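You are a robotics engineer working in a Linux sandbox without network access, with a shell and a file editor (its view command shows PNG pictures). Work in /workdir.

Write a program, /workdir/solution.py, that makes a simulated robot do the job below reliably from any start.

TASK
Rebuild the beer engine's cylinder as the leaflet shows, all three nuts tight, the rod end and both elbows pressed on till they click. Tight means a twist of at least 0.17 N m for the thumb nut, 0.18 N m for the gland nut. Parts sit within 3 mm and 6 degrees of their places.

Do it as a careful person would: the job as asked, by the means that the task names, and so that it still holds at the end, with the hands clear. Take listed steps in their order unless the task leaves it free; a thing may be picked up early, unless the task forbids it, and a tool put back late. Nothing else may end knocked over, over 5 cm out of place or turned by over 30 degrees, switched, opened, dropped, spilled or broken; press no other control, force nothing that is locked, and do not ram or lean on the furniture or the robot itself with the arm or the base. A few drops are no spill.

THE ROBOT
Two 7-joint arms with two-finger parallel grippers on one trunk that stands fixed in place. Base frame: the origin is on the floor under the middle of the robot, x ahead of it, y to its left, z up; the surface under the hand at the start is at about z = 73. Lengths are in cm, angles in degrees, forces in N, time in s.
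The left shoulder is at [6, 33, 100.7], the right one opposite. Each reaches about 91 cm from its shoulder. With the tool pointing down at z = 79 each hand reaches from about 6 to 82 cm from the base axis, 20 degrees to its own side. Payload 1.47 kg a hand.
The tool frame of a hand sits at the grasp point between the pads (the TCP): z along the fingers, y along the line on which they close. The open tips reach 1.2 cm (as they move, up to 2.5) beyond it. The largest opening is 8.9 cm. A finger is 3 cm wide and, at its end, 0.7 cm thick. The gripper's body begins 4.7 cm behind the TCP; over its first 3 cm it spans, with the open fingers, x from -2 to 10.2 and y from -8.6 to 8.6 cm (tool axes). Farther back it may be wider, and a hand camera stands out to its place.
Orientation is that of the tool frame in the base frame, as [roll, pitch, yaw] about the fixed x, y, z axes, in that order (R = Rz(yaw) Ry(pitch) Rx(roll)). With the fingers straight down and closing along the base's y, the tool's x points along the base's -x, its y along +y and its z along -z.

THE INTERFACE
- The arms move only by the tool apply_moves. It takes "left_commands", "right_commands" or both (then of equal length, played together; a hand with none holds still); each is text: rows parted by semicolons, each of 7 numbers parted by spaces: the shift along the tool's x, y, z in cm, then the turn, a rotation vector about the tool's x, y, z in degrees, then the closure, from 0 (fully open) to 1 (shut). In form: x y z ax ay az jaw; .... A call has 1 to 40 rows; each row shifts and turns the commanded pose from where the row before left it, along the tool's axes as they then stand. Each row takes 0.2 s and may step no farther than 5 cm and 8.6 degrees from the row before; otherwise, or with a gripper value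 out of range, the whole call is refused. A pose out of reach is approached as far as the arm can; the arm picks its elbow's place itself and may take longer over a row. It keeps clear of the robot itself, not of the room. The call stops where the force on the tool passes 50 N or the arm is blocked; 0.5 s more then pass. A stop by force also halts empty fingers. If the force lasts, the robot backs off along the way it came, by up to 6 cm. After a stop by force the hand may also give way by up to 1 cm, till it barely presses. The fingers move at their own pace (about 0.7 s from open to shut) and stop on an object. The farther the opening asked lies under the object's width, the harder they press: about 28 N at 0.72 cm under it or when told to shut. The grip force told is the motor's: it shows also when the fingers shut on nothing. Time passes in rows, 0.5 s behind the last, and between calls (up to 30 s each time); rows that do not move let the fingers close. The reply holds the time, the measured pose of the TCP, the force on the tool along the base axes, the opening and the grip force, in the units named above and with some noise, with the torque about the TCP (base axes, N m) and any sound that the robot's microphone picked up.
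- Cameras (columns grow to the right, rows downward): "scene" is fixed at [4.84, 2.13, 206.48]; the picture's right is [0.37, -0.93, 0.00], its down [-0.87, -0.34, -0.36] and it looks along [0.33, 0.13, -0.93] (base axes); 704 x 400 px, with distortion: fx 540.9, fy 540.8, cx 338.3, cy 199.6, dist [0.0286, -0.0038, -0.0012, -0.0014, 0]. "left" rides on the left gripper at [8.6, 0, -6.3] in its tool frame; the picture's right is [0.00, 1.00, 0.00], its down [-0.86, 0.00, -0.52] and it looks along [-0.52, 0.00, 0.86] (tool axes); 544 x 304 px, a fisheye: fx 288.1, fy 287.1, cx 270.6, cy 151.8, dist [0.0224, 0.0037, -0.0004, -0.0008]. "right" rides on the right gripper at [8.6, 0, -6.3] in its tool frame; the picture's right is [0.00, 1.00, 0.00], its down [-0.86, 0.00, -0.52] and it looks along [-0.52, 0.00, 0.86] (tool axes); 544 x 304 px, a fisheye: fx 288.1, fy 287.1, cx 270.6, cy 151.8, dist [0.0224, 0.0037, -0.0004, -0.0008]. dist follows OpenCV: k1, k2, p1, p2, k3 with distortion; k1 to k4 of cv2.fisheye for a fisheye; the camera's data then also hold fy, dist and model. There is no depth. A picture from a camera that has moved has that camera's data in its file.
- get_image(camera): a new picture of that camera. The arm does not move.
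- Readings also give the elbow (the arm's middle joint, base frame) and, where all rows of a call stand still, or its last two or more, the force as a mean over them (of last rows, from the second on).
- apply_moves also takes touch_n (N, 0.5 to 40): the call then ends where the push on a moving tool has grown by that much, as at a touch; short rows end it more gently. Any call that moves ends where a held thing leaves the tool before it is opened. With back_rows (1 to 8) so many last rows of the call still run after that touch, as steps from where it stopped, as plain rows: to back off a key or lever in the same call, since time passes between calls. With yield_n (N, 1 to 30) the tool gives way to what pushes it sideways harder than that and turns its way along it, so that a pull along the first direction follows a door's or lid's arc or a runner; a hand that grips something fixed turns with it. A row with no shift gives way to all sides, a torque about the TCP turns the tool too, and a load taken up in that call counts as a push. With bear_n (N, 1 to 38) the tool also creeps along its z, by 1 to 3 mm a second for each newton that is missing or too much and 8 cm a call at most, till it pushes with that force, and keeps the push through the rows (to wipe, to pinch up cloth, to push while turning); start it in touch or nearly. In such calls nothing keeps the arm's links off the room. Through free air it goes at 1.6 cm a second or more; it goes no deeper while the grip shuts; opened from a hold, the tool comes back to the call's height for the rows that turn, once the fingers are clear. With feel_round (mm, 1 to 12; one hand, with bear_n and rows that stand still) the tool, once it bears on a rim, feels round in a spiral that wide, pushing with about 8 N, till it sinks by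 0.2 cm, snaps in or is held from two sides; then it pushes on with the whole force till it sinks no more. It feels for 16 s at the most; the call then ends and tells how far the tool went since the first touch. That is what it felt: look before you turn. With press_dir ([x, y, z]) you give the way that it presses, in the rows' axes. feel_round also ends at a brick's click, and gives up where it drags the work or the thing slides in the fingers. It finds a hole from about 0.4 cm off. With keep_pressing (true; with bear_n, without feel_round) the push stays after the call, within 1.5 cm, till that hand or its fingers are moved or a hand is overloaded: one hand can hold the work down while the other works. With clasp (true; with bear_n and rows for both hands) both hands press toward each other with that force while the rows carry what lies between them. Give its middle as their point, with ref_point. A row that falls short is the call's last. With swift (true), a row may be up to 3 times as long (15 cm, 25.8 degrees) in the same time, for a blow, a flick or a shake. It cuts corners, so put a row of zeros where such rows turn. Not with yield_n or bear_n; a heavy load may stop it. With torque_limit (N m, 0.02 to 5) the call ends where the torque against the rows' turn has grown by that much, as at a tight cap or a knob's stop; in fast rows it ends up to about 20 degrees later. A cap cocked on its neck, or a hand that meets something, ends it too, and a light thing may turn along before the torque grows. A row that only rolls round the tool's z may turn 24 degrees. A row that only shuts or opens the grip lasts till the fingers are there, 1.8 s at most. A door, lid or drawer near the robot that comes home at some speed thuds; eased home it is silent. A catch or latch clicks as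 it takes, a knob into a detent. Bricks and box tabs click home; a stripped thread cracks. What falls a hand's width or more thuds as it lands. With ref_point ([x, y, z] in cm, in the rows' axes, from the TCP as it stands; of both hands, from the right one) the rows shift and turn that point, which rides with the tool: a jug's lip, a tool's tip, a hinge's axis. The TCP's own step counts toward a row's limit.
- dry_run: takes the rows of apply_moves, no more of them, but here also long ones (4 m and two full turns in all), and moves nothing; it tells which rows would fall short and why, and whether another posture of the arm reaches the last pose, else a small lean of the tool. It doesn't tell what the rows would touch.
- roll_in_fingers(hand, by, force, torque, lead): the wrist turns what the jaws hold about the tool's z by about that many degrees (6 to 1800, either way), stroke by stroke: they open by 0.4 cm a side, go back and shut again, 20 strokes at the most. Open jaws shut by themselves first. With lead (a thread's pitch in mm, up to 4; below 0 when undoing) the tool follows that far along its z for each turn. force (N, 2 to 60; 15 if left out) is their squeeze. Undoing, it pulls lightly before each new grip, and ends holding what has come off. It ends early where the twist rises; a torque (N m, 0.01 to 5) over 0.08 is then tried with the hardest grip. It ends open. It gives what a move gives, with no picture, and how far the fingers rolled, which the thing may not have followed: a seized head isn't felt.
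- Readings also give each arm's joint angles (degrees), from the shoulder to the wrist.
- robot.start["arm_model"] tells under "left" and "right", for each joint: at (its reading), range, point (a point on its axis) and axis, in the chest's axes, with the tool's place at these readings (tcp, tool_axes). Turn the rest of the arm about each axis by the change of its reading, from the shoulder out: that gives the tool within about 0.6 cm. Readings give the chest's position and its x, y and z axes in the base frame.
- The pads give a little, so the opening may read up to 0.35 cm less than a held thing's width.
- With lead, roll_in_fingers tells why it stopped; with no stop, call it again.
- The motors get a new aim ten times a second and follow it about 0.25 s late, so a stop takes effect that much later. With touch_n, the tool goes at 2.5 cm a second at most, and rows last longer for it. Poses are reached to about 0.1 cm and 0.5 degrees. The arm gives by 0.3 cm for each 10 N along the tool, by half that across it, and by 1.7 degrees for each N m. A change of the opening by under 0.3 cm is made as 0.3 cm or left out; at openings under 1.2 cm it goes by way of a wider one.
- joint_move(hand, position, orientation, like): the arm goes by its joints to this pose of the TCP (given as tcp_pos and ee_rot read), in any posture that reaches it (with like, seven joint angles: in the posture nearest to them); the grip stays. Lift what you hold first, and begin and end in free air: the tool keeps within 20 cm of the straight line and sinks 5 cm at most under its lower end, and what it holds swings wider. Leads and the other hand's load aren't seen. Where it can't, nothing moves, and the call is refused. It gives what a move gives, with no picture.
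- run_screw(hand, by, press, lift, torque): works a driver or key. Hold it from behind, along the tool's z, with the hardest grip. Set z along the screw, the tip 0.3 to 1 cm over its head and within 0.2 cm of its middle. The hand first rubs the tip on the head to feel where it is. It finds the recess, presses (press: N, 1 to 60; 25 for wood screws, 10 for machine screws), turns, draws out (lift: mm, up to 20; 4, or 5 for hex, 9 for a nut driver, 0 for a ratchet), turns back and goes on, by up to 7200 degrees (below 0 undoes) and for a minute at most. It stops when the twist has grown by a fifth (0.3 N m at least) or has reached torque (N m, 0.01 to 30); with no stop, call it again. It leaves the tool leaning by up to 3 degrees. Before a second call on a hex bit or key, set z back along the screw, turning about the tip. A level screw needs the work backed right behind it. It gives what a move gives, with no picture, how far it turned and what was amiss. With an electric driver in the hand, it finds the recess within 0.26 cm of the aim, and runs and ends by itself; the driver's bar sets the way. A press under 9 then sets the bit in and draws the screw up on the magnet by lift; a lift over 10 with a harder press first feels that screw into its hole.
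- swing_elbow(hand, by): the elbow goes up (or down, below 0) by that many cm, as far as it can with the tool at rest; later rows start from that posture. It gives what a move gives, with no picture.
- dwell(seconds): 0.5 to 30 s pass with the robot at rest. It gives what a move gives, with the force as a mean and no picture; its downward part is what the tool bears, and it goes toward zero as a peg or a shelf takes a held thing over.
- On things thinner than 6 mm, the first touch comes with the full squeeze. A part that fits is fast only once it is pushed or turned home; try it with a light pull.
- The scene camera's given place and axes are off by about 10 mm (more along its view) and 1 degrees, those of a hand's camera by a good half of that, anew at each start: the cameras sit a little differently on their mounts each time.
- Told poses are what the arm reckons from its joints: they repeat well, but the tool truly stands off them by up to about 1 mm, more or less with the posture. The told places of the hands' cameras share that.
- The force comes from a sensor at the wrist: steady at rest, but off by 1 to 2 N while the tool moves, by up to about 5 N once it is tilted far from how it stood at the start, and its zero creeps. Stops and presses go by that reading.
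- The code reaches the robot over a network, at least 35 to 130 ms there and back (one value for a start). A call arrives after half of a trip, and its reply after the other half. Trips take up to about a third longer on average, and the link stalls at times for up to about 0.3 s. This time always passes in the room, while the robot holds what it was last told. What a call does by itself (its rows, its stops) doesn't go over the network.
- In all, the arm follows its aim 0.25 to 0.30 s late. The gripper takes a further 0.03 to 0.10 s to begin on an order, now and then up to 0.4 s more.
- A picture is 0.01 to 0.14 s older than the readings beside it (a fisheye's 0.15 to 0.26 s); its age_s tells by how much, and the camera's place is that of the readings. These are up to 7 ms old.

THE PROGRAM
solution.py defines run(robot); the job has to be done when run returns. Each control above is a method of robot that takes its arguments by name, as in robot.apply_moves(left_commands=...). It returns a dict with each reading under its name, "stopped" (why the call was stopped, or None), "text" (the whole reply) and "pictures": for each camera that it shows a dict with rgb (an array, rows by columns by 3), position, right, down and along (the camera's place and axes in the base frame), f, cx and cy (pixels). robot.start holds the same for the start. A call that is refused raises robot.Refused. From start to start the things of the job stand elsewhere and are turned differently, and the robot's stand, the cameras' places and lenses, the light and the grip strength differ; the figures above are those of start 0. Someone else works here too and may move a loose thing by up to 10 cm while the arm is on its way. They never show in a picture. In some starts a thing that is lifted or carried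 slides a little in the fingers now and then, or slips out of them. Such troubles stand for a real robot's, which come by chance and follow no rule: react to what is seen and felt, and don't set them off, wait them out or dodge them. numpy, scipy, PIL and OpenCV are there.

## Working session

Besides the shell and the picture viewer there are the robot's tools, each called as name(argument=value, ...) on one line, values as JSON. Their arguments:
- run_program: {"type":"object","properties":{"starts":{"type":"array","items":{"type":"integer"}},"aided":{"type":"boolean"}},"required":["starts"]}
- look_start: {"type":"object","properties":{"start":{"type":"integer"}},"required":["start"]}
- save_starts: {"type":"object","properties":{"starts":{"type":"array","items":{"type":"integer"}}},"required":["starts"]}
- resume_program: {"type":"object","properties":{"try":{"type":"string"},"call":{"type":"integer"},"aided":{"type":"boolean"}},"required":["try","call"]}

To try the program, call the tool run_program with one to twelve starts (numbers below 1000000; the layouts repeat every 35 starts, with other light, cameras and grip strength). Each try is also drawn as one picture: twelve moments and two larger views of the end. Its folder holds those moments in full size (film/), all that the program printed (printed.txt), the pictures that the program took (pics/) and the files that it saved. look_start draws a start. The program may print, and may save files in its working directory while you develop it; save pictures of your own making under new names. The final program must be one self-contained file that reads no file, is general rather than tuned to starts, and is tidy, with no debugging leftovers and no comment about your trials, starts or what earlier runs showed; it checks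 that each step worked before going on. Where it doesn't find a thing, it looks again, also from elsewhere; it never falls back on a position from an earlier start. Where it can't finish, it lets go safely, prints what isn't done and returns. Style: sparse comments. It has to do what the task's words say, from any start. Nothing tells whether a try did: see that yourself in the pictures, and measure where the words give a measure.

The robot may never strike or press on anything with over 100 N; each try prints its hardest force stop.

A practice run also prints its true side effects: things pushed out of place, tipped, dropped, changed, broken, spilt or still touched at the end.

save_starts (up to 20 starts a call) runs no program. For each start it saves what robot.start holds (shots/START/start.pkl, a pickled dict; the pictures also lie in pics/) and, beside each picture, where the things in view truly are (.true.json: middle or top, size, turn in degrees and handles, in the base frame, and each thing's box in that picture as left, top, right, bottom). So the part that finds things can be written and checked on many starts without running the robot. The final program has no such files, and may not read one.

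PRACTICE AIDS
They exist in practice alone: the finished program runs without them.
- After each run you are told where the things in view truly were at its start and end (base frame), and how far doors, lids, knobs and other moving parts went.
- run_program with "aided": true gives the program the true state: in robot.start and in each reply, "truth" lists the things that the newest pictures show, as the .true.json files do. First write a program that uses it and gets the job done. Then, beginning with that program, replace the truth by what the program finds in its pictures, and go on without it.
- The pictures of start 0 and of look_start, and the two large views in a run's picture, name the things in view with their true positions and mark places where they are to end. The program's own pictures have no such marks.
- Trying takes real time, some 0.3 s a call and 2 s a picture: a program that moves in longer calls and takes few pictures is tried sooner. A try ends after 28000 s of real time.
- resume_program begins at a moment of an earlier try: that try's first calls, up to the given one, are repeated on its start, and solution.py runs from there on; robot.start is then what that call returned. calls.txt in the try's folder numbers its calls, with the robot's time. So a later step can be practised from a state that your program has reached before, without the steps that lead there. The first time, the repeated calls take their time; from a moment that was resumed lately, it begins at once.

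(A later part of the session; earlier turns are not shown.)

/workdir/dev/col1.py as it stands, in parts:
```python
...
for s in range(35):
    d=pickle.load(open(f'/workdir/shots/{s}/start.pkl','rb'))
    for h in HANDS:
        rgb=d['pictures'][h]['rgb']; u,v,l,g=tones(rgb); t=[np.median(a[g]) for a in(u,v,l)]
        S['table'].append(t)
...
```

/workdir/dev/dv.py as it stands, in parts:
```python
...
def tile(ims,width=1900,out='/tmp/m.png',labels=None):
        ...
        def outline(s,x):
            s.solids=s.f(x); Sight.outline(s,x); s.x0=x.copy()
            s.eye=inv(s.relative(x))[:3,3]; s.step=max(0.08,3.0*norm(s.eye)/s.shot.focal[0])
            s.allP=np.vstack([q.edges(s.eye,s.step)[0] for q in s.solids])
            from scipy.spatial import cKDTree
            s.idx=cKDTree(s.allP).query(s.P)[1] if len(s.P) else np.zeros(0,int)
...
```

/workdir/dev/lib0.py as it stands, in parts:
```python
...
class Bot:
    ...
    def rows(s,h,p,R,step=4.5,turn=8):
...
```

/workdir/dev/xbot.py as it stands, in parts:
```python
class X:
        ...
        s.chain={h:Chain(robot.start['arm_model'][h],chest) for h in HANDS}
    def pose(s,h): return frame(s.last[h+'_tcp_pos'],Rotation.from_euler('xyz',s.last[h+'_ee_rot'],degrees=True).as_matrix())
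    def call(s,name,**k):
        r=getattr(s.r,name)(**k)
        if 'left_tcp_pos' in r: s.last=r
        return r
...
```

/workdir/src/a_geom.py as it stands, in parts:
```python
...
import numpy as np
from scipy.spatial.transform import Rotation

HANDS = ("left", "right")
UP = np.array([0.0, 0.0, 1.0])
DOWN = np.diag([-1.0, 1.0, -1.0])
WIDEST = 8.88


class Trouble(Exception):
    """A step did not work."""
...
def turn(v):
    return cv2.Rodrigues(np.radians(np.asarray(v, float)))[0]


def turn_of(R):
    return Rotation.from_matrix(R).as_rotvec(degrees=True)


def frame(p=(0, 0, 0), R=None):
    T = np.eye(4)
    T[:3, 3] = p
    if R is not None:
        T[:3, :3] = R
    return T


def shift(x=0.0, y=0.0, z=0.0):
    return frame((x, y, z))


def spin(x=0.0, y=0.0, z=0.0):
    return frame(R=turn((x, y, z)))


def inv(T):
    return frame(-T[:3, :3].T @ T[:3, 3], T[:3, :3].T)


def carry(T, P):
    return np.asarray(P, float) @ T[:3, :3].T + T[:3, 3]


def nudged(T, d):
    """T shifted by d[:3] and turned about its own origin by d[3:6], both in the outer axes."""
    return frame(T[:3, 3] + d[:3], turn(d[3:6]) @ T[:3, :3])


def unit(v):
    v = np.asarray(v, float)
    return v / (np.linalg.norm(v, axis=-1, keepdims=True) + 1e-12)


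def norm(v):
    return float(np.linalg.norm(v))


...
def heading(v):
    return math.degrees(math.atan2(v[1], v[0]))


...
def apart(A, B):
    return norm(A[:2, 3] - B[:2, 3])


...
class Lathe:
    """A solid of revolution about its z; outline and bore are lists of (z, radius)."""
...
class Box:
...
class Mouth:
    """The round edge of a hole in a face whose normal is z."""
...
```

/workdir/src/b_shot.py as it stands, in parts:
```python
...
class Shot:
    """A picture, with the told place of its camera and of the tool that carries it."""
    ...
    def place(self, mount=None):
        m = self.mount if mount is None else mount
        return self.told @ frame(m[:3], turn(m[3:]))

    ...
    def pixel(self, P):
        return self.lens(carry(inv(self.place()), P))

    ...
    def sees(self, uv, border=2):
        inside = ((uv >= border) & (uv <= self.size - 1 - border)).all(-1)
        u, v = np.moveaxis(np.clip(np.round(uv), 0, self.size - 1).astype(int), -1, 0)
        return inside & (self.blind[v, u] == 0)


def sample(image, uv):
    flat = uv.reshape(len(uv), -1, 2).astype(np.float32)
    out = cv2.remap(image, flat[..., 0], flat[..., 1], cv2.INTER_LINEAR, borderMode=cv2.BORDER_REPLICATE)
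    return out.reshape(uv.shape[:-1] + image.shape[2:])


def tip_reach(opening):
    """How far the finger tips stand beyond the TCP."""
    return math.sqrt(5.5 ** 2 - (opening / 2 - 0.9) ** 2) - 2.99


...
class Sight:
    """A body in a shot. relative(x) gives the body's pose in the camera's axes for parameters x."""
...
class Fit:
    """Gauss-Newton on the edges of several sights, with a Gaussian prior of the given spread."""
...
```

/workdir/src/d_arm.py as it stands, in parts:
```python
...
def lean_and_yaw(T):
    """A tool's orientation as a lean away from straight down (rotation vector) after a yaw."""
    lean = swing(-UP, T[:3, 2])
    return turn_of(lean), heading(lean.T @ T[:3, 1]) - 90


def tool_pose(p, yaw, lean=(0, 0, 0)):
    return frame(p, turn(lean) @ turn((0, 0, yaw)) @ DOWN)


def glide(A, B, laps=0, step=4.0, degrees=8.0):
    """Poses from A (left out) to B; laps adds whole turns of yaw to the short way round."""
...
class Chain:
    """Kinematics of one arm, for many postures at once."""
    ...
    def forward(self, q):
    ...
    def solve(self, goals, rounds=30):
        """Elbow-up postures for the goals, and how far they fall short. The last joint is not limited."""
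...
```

View /tmp/m.png

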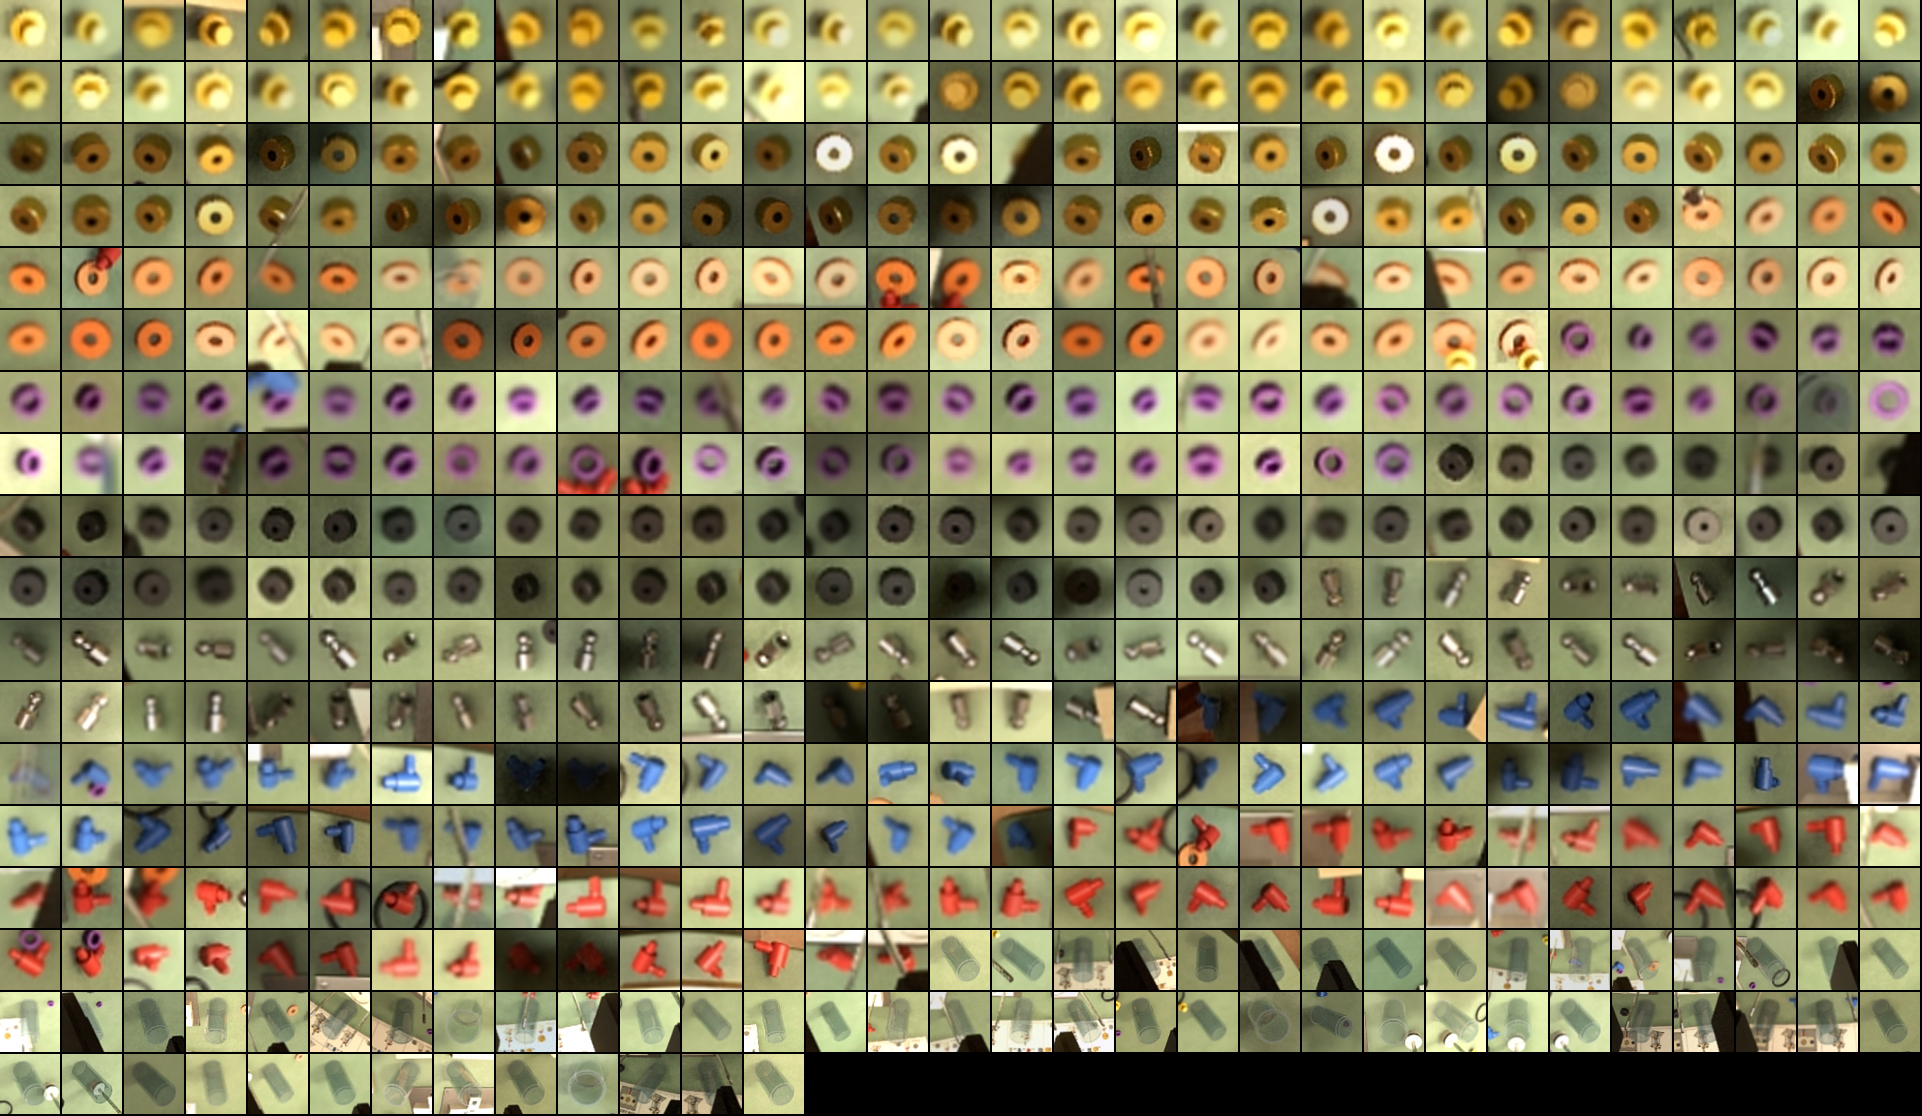

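```bash
cd /workdir/src; cat > c_models.py <<'E'


# ---------------------------------------------------------------- the things of the job
# The bottom end's frame lies on the bench under the cylinder's axis, with the IN tab toward -x.

BENCH = 73.0
PLATE_TOP, SEAT, TIE_TOP, TIE_APART = 0.6, 3.05, 17.65, 5.0
INLET_X, OUTLET_X = -5.82, -4.6
BARREL_TALL, TOP_THICK, BOSS_TOP, PISTON_TALL = 11.75, 1.3, 4.3, 21.0
STEM, BLOCK_TOP = 1.07, 2.2


def tube(tall, outer, inner):
    return [Lathe([(0, outer), (tall, outer)], [(0, inner), (tall, inner)])]


def elbow(stem):
    return [Lathe([(0, stem - 0.1), (0.15, stem), (STEM, stem), (STEM + 0.01, 0.89), (3.12, 0.89), (3.29, 0.72)],
                  rims=[(0, stem - 0.1), (STEM + 0.01, 0.89), (3.29, 0.72)]),
            Lathe([(0.8, 0.47), (1.95, 0.47), (2.38, 0.36)], at=shift(z=2.5) @ spin(y=-90), rims=[(2.38, 0.36)])]


BALL = [(2.9 + 0.73 * math.sin(t), 0.73 * math.cos(t)) for t in (-0.9, -0.45, 0, 0.45, 0.9, 1.35)]
BOTTOM_END = [Box((-8.65, -7.9, 0), (6.3, 7.9, 0.55)), Box((-3.75, -6.27, 0.55), (3.75, 6.27, SEAT)),
              Box((-7.4, -1.6, 0.55), (-3.75, 1.6, SEAT)), Mouth(INLET_X, 0, SEAT, 0.66), Mouth(0, 0, SEAT, 0.52),
              *[Lathe([(SEAT, 0.28), (TIE_TOP, 0.28)], at=shift(y=y)) for y in (-TIE_APART, TIE_APART)]]
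BLOCK = [Box((-2.25, -8, 0), (2.25, 8, BLOCK_TOP)), Mouth(0, 0, BLOCK_TOP, 0.65),
         Mouth(0, 6, BLOCK_TOP, 0.5), Mouth(0, -6, BLOCK_TOP, 0.5)]
LEAFLET = [Box((-0.1, -21.3, 0), (0.1, 21.3, 31))]
LEAFLET_LEAN = 32.0
SHAPES = {
    "barrel seal": tube(0.7, 2.94, 2.45),
    "inlet valve": [Lathe([(0, 0.42), (1.35, 0.42), (1.36, 0.95), (1.55, 1.15), (1.65, 1.12), (1.66, 0.71),
                           (2.75, 0.71), (2.86, 0.6)], rims=[(0, 0.42), (1.55, 1.15), (2.8, 0.68)])],
    "barrel": [Lathe([(0, 2.42), (0.6, 2.42), (0.61, 2.69), (11.08, 2.69), (11.09, 2.42), (BARREL_TALL, 2.42)],
                     [(0, 2.17), (BARREL_TALL, 2.17)])],
    "piston": [Lathe([(0, 2.02), (2.65, 2.02), (2.66, 0.5), (20.82, 0.5), (PISTON_TALL, 0.33)])],
    "piston flap": tube(0.8, 1.69, 0.57),
    "top end": [Box((-3.1, -6.3, 0), (3.1, 6.3, TOP_THICK)), Box((-6, -1.5, 0), (-3.1, 1.5, TOP_THICK)),
                Mouth(OUTLET_X, 0, TOP_THICK, 0.5), Mouth(0, TIE_APART, TOP_THICK, 0.35),
                Mouth(0, -TIE_APART, TOP_THICK, 0.35), Mouth(0, 0, BOSS_TOP, 0.97),
                Lathe([(TOP_THICK, 1.28), (BOSS_TOP, 1.28)])],
    "thumb nut": [Lathe([(0, 0.87), (0.4, 0.87), (0.41, 1.23), (1.63, 1.23), (1.78, 1.12)], [(0, 0.32), (1.78, 0.32)],
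                        rims=[(0, 0.87), (0.41, 1.23), (1.72, 1.17), (1.78, 0.32)])],
    "rod seal": tube(1.0, 0.88, 0.58),
    "gland nut": [Lathe([(0, 1.68), (1.85, 1.68), (1.98, 1.6)], [(0, 1.3), (1.5, 1.3), (1.51, 0.57), (1.98, 0.57)],
                        rims=[(0, 1.68), (1.92, 1.64), (1.98, 0.57)])],
    "rod end": [Lathe([(0, 0.94), (1.55, 0.94), (1.9, 0.44)] + BALL, [(0, 0.58), (1.2, 0.55), (1.21, -1)],
                      rims=[(0, 0.94), (1.55, 0.94), (0, 0.6)])],
    "inlet elbow": elbow(0.6),
    "outlet elbow": elbow(0.44),
}


def skin(solids, gap=0.6):
    """Balls (x, y, z, radius) that stand for the solids in checks of clearance."""
    balls = []
    for s in solids:
        if isinstance(s, Box):
            ticks = [np.linspace(a, b, max(2, round((b - a) / gap / 1.3) + 1)) for a, b in zip(s.low, s.high)]
            P = np.stack(np.meshgrid(*ticks), -1).reshape(-1, 3)
            P = P[((P == s.low) | (P == s.high)).any(1)]
            balls.append(np.c_[P, np.zeros(len(P))])
        elif isinstance(s, Lathe):
            z0, z1 = s.outline[[0, -1], 0]
            heights = np.r_[np.linspace(z0, z1, int((z1 - z0) / gap) + 2), s.outline[1:-1, 0]]
            for z in np.unique(heights.round(2)):
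                r = np.interp(z, *s.outline.T)
                if r < 0.52 and z0 + r < z < z1 - r:
                    P = np.array([[0, 0, z, r]])
                else:
                    a = np.linspace(0, 2 * np.pi, max(6, int(6.3 * r / gap)), endpoint=False)
                    P = np.stack([r * np.cos(a), r * np.sin(a), z + 0 * a, 0 * a], 1)
                balls.append(np.c_[carry(s.at, P[:, :3]), P[:, 3]])
    return np.vstack(balls)


class Thing:
    def __init__(self, name, solids=None, pose=None, gap=0.6):
        self.name, self.pose = name, pose
        self.solids = SHAPES[name] if solids is None else solids
        self.skin = skin(self.solids, gap)
        self.middle = (self.skin[:, :3].min(0) + self.skin[:, :3].max(0)) / 2
        self.fitted = False

    def balls(self, pose=None):
        return np.c_[carry(self.pose if pose is None else pose, self.skin[:, :3]), self.skin[:, 3]]

    @property
    def centre(self):
        return carry(self.pose, self.middle)


# ---------------------------------------------------------------- the hand's own shape

def slab(P, low, high):
    d = np.maximum(np.array(low) - P, P - np.array(high))
    return np.linalg.norm(np.maximum(d, 0), axis=-1) + np.minimum(d.max(-1), 0)


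def rod_depth(P, a, b, radius):
    ab = b - a
    t = np.clip(((P - a) * ab).sum(-1, keepdims=True) / (ab * ab).sum(-1, keepdims=True), 0, 1)
    return np.linalg.norm(P - a - t * ab, axis=-1) - radius


def finger_depth(P, opening):
    P = np.stack([P[..., 0], abs(P[..., 1]), P[..., 2]], -1)
    tip, half = tip_reach(opening), opening / 2
    return np.minimum(slab(P, (-1.6, half, tip - 1.4), (1.6, half + 0.7, tip)),
                      slab(P, (-1.6, half, tip - 4), (1.6, half + 1.3, tip - 1.2)))


def body_depth(P, opening):
    """Distance of points in the tool's axes from all of the hand behind the finger pads."""
    x, y, z = P[..., 0], abs(P[..., 1]), P[..., 2]
    P = np.stack([x, y, z], -1)
    tip, half = tip_reach(opening), opening / 2
    knuckle = 5.2 + 0.385 * opening
    links = np.maximum(slab(P, (-1.5, min(half + 0.2, 1.4), -8.5), (1.5, knuckle, tip - 3.8)),
                       0.62 * (y - half - 1.8) + 0.78 * (z - tip + 3.8))
    thick = np.interp(z, (-15, -4.7), (3.75, 2.3))
    body = slab(np.stack([abs(x) - thick, y, z], -1), (-9, -9, -15.5), (0, 5.1, -4.6))
    wrist = np.maximum(np.hypot(x, y) - np.interp(z, (-19, -15), (4.6, 4.0)), np.maximum(z + 15, -29 - z))
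    camera = rod_depth(P, np.array([8.7, 0, -7.3]), np.array([9.3, 0, -8.2]), 1.9)
    bracket = rod_depth(P, np.array([3.0, 0, -12.2]), np.array([9, 0, -8.5]), 0.8)
    return np.min([links, body, wrist, camera, bracket, slab(P, (-5.7, -1, -11.7), (0, 1.7, -8))], axis=0)


def hand_corners(opening):
    """Balls at the hand's outermost places, behind the finger pads."""
    balls = [(8.7, 0, -7.3, 1.9), (9.3, 0, -8.2, 1.9), (0, 0, -19, 4.6), (0, 0, -24.7, 4.8)]
    for y in (-1, 1):
        balls += [(-2.3, 5.1 * y, -4.6, 0), (2.3, 5.1 * y, -4.6, 0), (-5.7, 1.7 * y, -8, 0),
                  (0, (4.4 + 0.385 * opening) * y, -5, 0.9)]
    return np.array(balls)
E
cat > e_hand.py <<'E'


class Hand:
    """One arm with its gripper and camera."""

    def __init__(self, cell, name, model, chest):
        self.cell, self.name = cell, name
        self.side = 1 if name == "left" else -1
        self.chain = Chain(model, chest)
        self.asked = WIDEST
        self.mount = np.zeros(6)
        self.base = None
        self.held, self.grip = None, None

    def reading(self, what):
        return np.array(self.cell.reply[f"{self.name}_{what}"], float)

    @property
    def pose(self):
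        return frame(self.reading("tcp_pos"),
                     Rotation.from_euler("xyz", self.reading("ee_rot"), degrees=True).as_matrix())

    @property
    def opening(self):
        return float(self.reading("opening"))

    @property
    def force(self):
        return self.reading("wrist_force")

    @property
    def other(self):
        return next(h for h in self.cell.hands if h is not self)

    def shoot(self):
        picture = self.cell.call("get_image", camera=self.name)["pictures"][self.name]
        return Shot(picture, self.mount, self.pose, self.opening)

    # ---- moving

    def row(self, D=np.eye(4), opening=None):
        opening = self.asked if opening is None else opening
        return [*D[:3, 3], *turn_of(D[:3, :3]), float(np.clip(1 - opening / WIDEST, 0, 1))]

    def play(self, rows, **how):
        for i in range(0, len(rows), 40):
            text = "; ".join(" ".join(f"{v:.4f}" for v in row) for row in rows[i:i + 40])
            reply = self.cell.call("apply_moves", **{f"{self.name}_commands": text}, **how)
            if reply["stopped"] or "out of reach" in reply["text"]:
                break
        return reply

    def follow(self, poses, still=0, **how):
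        steps = [inv(A) @ B for A, B in zip([self.pose] + poses, poses)]
        return self.play([self.row(D) for D in steps] + [self.row()] * still, **how)

    def slide(self, by, step=0.5, still=0, **how):
        """Shifts the commanded pose along a straight line given in the base frame."""
        n = max(1, math.ceil(norm(by) / step))
        D = frame(self.pose[:3, :3].T @ np.asarray(by, float) / n)
        return self.play([self.row(D)] * n + [self.row()] * still, **how)

    def jaws(self, opening):
        self.asked = float(np.clip(opening, 0, WIDEST))
        return self.play([self.row()])

    def off(self, goal):
        D = inv(self.pose) @ goal
        return norm(D[:3, 3]), norm(turn_of(D[:3, :3]))

    def settle(self, goal, within=0.025):
        for _ in range(4):
            shifted, turned = self.off(goal)
            if shifted < within and turned < 10 * within:
                break
            self.follow(glide(self.pose, goal, step=1), still=1)

    # ---- planning

    def clearance(self, poses, opening, balls, postures=None, load=None, fingers=True):
        """For each pose, how far hand, arm and load (balls in the tool's axes) keep from the balls and the floor."""
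        poses = np.array(poses).reshape(-1, 4, 4)
        corners = hand_corners(opening)
        room = ((poses[:, 2, :3] @ corners[:, :3].T + poses[:, 2, 3:]) - corners[:, 3]).min(1) - self.cell.floor
        for i, T in enumerate(poses):
            P = carry(inv(T), balls[:, :3])
            near = (P[:, 0] ** 2 + P[:, 1] ** 2 < 200) & (P[:, 2] < 6) & (P[:, 2] > -32)
            if near.any():
                d = body_depth(P[near], opening)
                if fingers:
                    d = np.minimum(d, finger_depth(P[near], opening))
                room[i] = min(room[i], (d - balls[near, 3]).min())
            if load is not None:
                near = ((P > load[:, :3].min(0) - 3) & (P < load[:, :3].max(0) + 3)).all(1)
                if near.any():
                    d = cdist(P[near], load[:, :3]) - balls[near, 3:] - load[:, 3]
                    room[i] = min(room[i], d.min() - 0.15)
        tall = balls[balls[:, 2] > BENCH + 8][::2]
        if postures is not None:
            _, points, axes = self.chain.forward(postures)
            for a, b, radius in self.links(poses, points, axes):
                room = np.minimum(room, np.minimum(a[:, 2], b[:, 2]) - radius - BENCH)
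                if len(tall):
                    d = rod_depth(tall[None, :, :3], a[:, None], b[:, None], radius) - tall[:, 3]
                    room = np.minimum(room, d.min(1))
        return np.minimum(room, 3.0)

    @staticmethod
    def links(poses, points, axes):
        wrist, elbow = points[:, 5], points[:, 3]
        return [(carry_all(poses, (0, 0, -24.7)), wrist, 4.8),
                (wrist - 3 * axes[:, 5], wrist + 3 * axes[:, 5], 5.5),
                (wrist, wrist + 0.3 * (elbow - wrist), 7.0),
                (wrist + 0.3 * (elbow - wrist), elbow, 8.5)]

    def bulk(self):
        """Balls round this hand and forearm, for the other hand to keep clear of."""
        T, points, axes = self.chain.forward(self.reading("joint angles")[None])
        balls = [(*carry(T[0], p), 7.5) for p in ((0, 0, -3), (5, 0, -8), (0, 0, -12), (0, 0, -20))]
        for a, b, radius in self.links(T, points, axes):
            balls += [(*(a[0] + t * (b[0] - a[0])), radius) for t in (0, 0.33, 0.67, 1)]
        return np.array(balls)

    def obstacles(self, skip=()):
        return np.vstack([self.cell.balls(list(skip) + [self.held]), self.other.bulk()])

    def load(self):
        if self.held is None:
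            return None
        balls = self.held.balls(self.grip)
        return balls[::1 + len(balls) // 250]

    def passable(self, path, balls, margin):
        poses = [self.pose] + path
        q, short = self.chain.solve(poses)
        roll = np.unwrap(q[:, 6], period=360)
        now = self.reading("joint angles")[6]
        roll += 360 * round((now - roll[0]) / 360)
        roll += (now - roll[0]) * np.linspace(1, 0, len(roll))
        if (abs(roll) > max(168, abs(now) + 1)).any() or (short[1:] > max(0.25, short[0])).any():
            return False
        if (abs(np.diff(q[:, 4])) > 45).any():
            return False
        dense = [T for A, B in zip(poses, poses[1:]) for T in glide(A, B, step=2.1)]
        tips = np.array([T[2, 3] + T[2, 2] * tip_reach(self.opening) - 1.6 * abs(T[2, 0]) for T in dense])
        load = self.load()
        if load is not None:
            tips = np.minimum(tips, [carry(T, load[:, :3])[:, 2].min() for T in dense])
        if (tips - self.cell.floor < min(margin, tips[0] - self.cell.floor, tips[-1] - self.cell.floor) - 0.1).any():
            return False
        if self.clearance(poses[1:], self.opening, balls[:0], q[1:]).min() < margin:
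            return False
        for part in (slice(2, None, 4), slice(None)):
            if len(dense[part]) and self.clearance(dense[part], self.opening, balls, load=load).min() < margin:
                return False
        tall = balls[balls[:, 2] > BENCH + 8]
        return self.clearance(poses[1:], self.opening, tall, q[1:]).min() >= margin

    def routes(self, goal):
        """Chains of way points to the goal, the plainest first."""
        start = self.pose
        yield []

        def raised(T, z, pull=0.0):
            p = T[:3, 3].copy()
            p[2] = max(p[2], z)
            p[:2] += pull * unit(self.chain.shoulder[:2] - p[:2])
            return frame(p, T[:3, :3])

        low = min(start[2, 3], goal[2, 3])
        heights = [z for z in BENCH + np.array([9, 14, 20, 26, 32, 38, 44, 50]) if z > low]
        for z in heights:
            yield [raised(start, z), raised(goal, z)]
        for pull in (8, 16, -8):
            for z in heights[:-1]:
                yield [raised(start, z), raised(goal, z, pull), raised(goal, z)]
                yield [raised(start, z), raised(start, z, pull), raised(goal, z, pull), raised(goal, z)]
                yield [raised(start, z - 6), raised(start, z, pull), raised(goal, z, pull), raised(goal, z - 6)]
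        chance = np.random.default_rng(0)
        for _ in range(150):
            ways = []
            for T in (start, goal):
                z = T[2, 3] + chance.uniform(0, 14)
                lean, yaw = lean_and_yaw(T)
                p = raised(T, z + chance.uniform(0, 14), chance.uniform(-6, 18))[:3, 3]
                p[:2] += chance.normal(0, 6, 2)
                ways.append([raised(T, z), tool_pose(p, yaw + chance.normal(0, 20), lean * chance.uniform(0, 1.1))])
            yield ways[0] + ways[1][::-1]

    def plan(self, goal, skip=(), margin=1.6):
        balls = self.obstacles(skip)
        ends = [self.pose, goal]
        tight = self.clearance(ends, self.opening, balls, self.chain.solve(ends)[0], self.load())
        margin = min(margin, tight.min() - 0.08)
        for ways in self.routes(goal):
            stops = [self.pose] + ways + [goal]
            widest = int(np.argmax([apart(A, B) for A, B in zip(stops, stops[1:])]))
            for laps in (0, 1, -1):
                path = [T for i, (A, B) in enumerate(zip(stops, stops[1:]))
                        if not np.allclose(A, B) or i == widest for T in glide(A, B, laps * (i == widest))]
                if self.passable(path, balls, margin):
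                    return path
        return None

    def travel(self, goal, skip=()):
        """Goes to the goal along a way that keeps clear of everything known."""
        for _ in range(3):
            path = self.plan(goal, skip)
            if path is None:
                break
            reply = self.follow(path, still=2, **({"touch_n": 12} if False else {}))
            shifted, turned = self.off(goal)
            if reply["stopped"]:
                raise Trouble(f"the {self.name} hand was stopped on its way: {reply['stopped']}")
            if shifted < 0.6 and turned < 2:
                return
        raise Trouble(f"the {self.name} hand finds no way to {goal[:3, 3].round()}")

    def park(self):
        shoulder = self.chain.shoulder
        p = shoulder + (24, 24 * self.side, 0)
        p[2] = BENCH + 37
        if norm(self.pose[:3, 3] - p) > 3:
            self.travel(tool_pose(p, 140 * self.side))

    def viewpoints(self, target, ranges, yaws, pitches, aim=0.0):
        """Poses that show the target, aim degrees from the picture's middle toward the fingers; with their room."""
        ray = turn((0, -31.1 - aim, 0)) @ UP
        keys = [(d, yaw, pitch) for d in ranges for yaw in yaws for pitch in pitches]
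        poses = []
        for d, yaw, pitch in keys:
            R = (tool_pose((0, 0, 0), yaw) @ spin(y=pitch))[:3, :3]
            poses.append(frame(target - R @ (CAMERA + d * ray), R))
        q, short = self.chain.solve(poses)
        ease = self.chain.ease(q, short)
        good = np.flatnonzero(ease > 0.3)
        if not len(good):
            return []
        room = self.clearance([poses[i] for i in good], self.opening, self.obstacles(), q[good], self.load())
        return [(keys[i], poses[i], min(ease[i], 1)) for i, r in zip(good, room) if r > 1.8
                and poses[i][2, 3] - 3.2 > self.cell.floor + 1]
E
sed -i 's/, \*\*({"touch_n": 12} if False else {}))/)/' e_hand.py
python3 - <<'E'
import re
p='/workdir/src/a_geom.py'; s=open(p).read()
s=s.replace("from scipy.spatial.transform import Rotation","from scipy.spatial.distance import cdist\nfrom scipy.spatial.transform import Rotation")
s=s.replace("WIDEST = 8.88\n","WIDEST = 8.88\nCAMERA = np.array([8.6, 0.0, -6.3])\n")
s=s.replace("def nudged(","def carry_all(poses, p):\n    return poses[:, :3, :3] @ np.asarray(p, float) + poses[:, :3, 3]\n\n\ndef nudged(")
open(p,'w').write(s)
E
cat > f_find.py <<'E'


# ---------------------------------------------------------------- finding things

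def tones(shot):
    """Red over green, blue over green and brightness, as logarithms and relative to the bench."""
    if not hasattr(shot, "tones"):
        L = np.log(shot.smooth + 12)
        u, v, g = L[..., 0] - L[..., 1], L[..., 2] - L[..., 1], L[..., 1]
        bench = (u < 0.04) & (u > -0.3) & (v < -0.17) & (v > -0.55) & (g > 3.8)
        if bench.sum() < 500:
            bench = np.ones_like(bench)
        for _ in range(2):
            middle = [np.median(a[bench]) for a in (u, v, g)]
            bench = (abs(u - middle[0]) < 0.08) & (abs(v - middle[1]) < 0.12) & (g > 3.8) | (bench & (bench.sum() < 500))
        shot.tones = np.dstack([u - middle[0], v - middle[1], g - middle[2]]).astype(np.float32)
    return shot.tones


def ramp(x, low, high):
    return np.clip((x - low) / (high - low), 0, 1)


def foreign(t):
    """Near 1 where the tones are not the bench's, lit or shaded."""
    u, v, g = np.moveaxis(t, -1, 0)
    shade = ramp(-g, 0.1, 1.0)
    return np.max([ramp(u - 0.1 * shade, 0.05, 0.13), ramp(v - 0.1 * shade, 0.09, 0.2), ramp(-v, 0.2, 0.35)], axis=0)


class Plan:
    """A level grid of places, in the axes of the given frame."""

    def __init__(self, origin, xs, ys, cell):
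        self.origin, self.cell = origin, cell
        X, Y = np.meshgrid(np.arange(*xs, cell), np.arange(*ys, cell), indexing="ij")
        self.P = carry(origin, np.stack([X, Y, 0 * X], -1))

    def view(self, shot, image, height):
        uv = shot.pixel(self.P + height * UP)
        return sample(image, uv), shot.sees(uv).astype(np.float32)

    def patch(self, reach):
        ticks = np.arange(-int(reach / self.cell), int(reach / self.cell) + 1) * self.cell
        return np.meshgrid(ticks, ticks, indexing="ij")


def mean_under(values, seen, mask):
    mask = (mask / mask.sum()).astype(np.float32)
    cover = cv2.filter2D(seen, -1, mask, borderType=cv2.BORDER_CONSTANT)
    return cv2.filter2D(values * seen, -1, mask, borderType=cv2.BORDER_CONSTANT) / np.maximum(cover, 1e-3), cover


def peaks(score, count, spacing):
    score, found = score.copy(), []
    for _ in range(count):
        i, j = np.unravel_index(score.argmax(), score.shape)
        found.append((float(score[i, j]), i, j))
        score[max(i - spacing, 0):i + spacing + 1, max(j - spacing, 0):j + spacing + 1] = -9
    return found


def level_fit(shots, solids, pose, spread=(2, 2, 0.05, 5), reaches=(5, 4, 3, 2, 2, 1.5), **how):
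    """Fits place and yaw of a body that keeps its tilt."""
    def posed(x):
        return nudged(pose, np.r_[x[:3], 0, 0, x[3]])

    sights = [Sight(s, solids, lambda x, back=inv(s.place()): back @ posed(x), **how) for s in shots]
    fit = Fit(sights, np.zeros(4), spread, reaches)
    fit.pose = posed(fit.x)
    return fit


def spot_bottom_end(shots):
    """Rough pose of the bottom end: its plate and the wooden block before it stand out from the bench."""
    plan = Plan(shift(z=BENCH), (10, 110), (-90, 90), 0.6)
    views = [plan.view(s, foreign(tones(s)), 1.5) for s in shots]
    seen = sum(w for _, w in views)
    values = sum(v * w for v, w in views) / np.maximum(seen, 1)
    seen = np.minimum(seen, 1)
    X, Y = plan.patch(28)
    guesses = []
    for yaw in range(-90, 91, 6):
        x, y, _ = np.moveaxis(carry(spin(z=-yaw), np.stack([X, Y, 0 * X], -1)), -1, 0)
        plate = np.maximum(abs(x + 1.2) - 7.5, abs(y) - 7.9)
        block = np.maximum(abs(x + 20) - 2.25, abs(y) - 8)
        terms = [(1, plate < -0.6), (-1, (plate > 1.2) & (plate < 3.5)), (0.6, block < -0.4), (-0.6, (block > 1) & (block < 3))]
        score = 0
        for weight, mask in terms:
            mean, cover = mean_under(values, seen, mask)
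            score = score + weight * (0.5 + (mean - 0.5) * ramp(cover, 0.1, 0.6))
        top, i, j = peaks(score, 1, 1)[0]
        guesses.append((top, frame(plan.P[i, j]) @ spin(z=yaw)))
    guesses.sort(key=lambda g: -g[0])
    fits = [level_fit([s], BOTTOM_END, pose, (2, 2, 0.5, 5), (9, 8, 7, 6, 5, 4, 3, 2, 2, 1.5))
            for _, pose in guesses[:3] for s in shots]
    return max(fits, key=lambda f: f.share * min(f.count, 300))
E
cd ../dev; cat > t2.py <<'E'
from dv import *
ims=[];out={}
for s in range(35):
    d=pickle.load(open(f'/workdir/shots/{s}/start.pkl','rb'))
    shots=[Shot(d['pictures'][h],np.zeros(6),frame(d[h+'_tcp_pos'],Rotation.from_euler('xyz',d[h+'_ee_rot'],degrees=True).as_matrix())) for h in HANDS]
    t=time.time(); f=spot_bottom_end(shots); print(s,f.pose[:3,3],round(heading(f.pose[:,0]),1),round(f.share,2),f.count,round(time.time()-t,1)); out[s]=f.pose
    if s in (0,2,23,32): ims.append((foreign(tones(shots[0]))*255).astype(np.uint8)[...,None].repeat(3,2)); ims.append(shots[0].rgb[...,::-1]*(1-shots[0].blind[...,None]//1*.5))
pickle.dump(out,open('/tmp/fix.pkl','wb'))
tile([i.astype(np.uint8) for i in ims],1100)
E
python3 t2.py
```

```text
0 [56.562 11.307 72.887] -0.9 0.77 424 1.1
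1 [59.331 17.52  73.764] 0.7 0.83 459 1.2
2 [ 58.322 -41.459  72.889] -45.3 0.83 411 1.1
3 [50.621 -7.693 73.269] 0.5 0.83 446 1.2
4 [60.75  -3.623 73.446] -1.6 0.72 345 1.0
5 [65.818 -2.855 73.069] -0.1 0.81 451 1.0
6 [66.463 11.49  73.041] -0.6 0.76 415 1.0
7 [60.941 11.804 73.05 ] -0.4 0.83 356 1.0
8 [60.581 12.877 73.129] -0.4 0.8 326 1.0
9 [64.529 11.766 73.446] -0.3 0.63 373 0.9
10 [55.581 -3.95  72.932] 0.2 0.85 368 1.1
11 [65.712  6.939 73.112] 0.1 0.75 307 1.0
12 [ 58.208 -41.606  73.243] -45.5 0.81 517 1.1
13 [60.641 12.395 71.807] 0.2 0.8 448 1.1
14 [60.086  7.326 73.214] -0.2 0.7 303 1.0
15 [60.036 12.325 73.56 ] -0.7 0.77 315 1.0
16 [64.798  7.164 73.472] 0.5 0.81 378 1.0
17 [60.348 11.461 73.562] 0.9 0.68 359 1.0
18 [55.615  6.328 72.767] 0.2 0.79 401 1.0
19 [61.35   1.996 72.435] 0.1 0.81 367 1.0
20 [51.01  -7.806 72.649] 0.0 0.8 458 1.1
21 [60.216  2.621 72.521] 0.1 0.74 470 1.1
22 [55.789  7.32  72.997] 0.7 0.68 382 1.0
23 [56.626 12.086 72.278] -0.5 0.84 554 1.1
24 [60.72   6.305 73.481] 0.1 0.8 303 1.0
25 [55.337  1.893 73.202] -0.8 0.72 422 1.1
26 [65.677 -3.767 73.006] -0.5 0.77 396 1.0
27 [59.849  6.457 73.004] -0.3 0.68 442 1.0
28 [60.734  7.177 73.389] -0.2 0.86 481 1.1
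29 [60.927  1.676 72.97 ] 0.1 0.61 402 1.0
30 [60.906 12.721 72.675] 0.3 0.77 325 1.0
31 [65.747 -3.085 73.927] 0.3 0.66 387 0.9
32 [55.882 37.129 73.758] 0.9 0.88 443 1.0
33 [56.25  -2.66  72.489] -1.0 0.79 433 1.0
34 [56.225 11.524 71.81 ] -0.0 0.78 474 1.0
```

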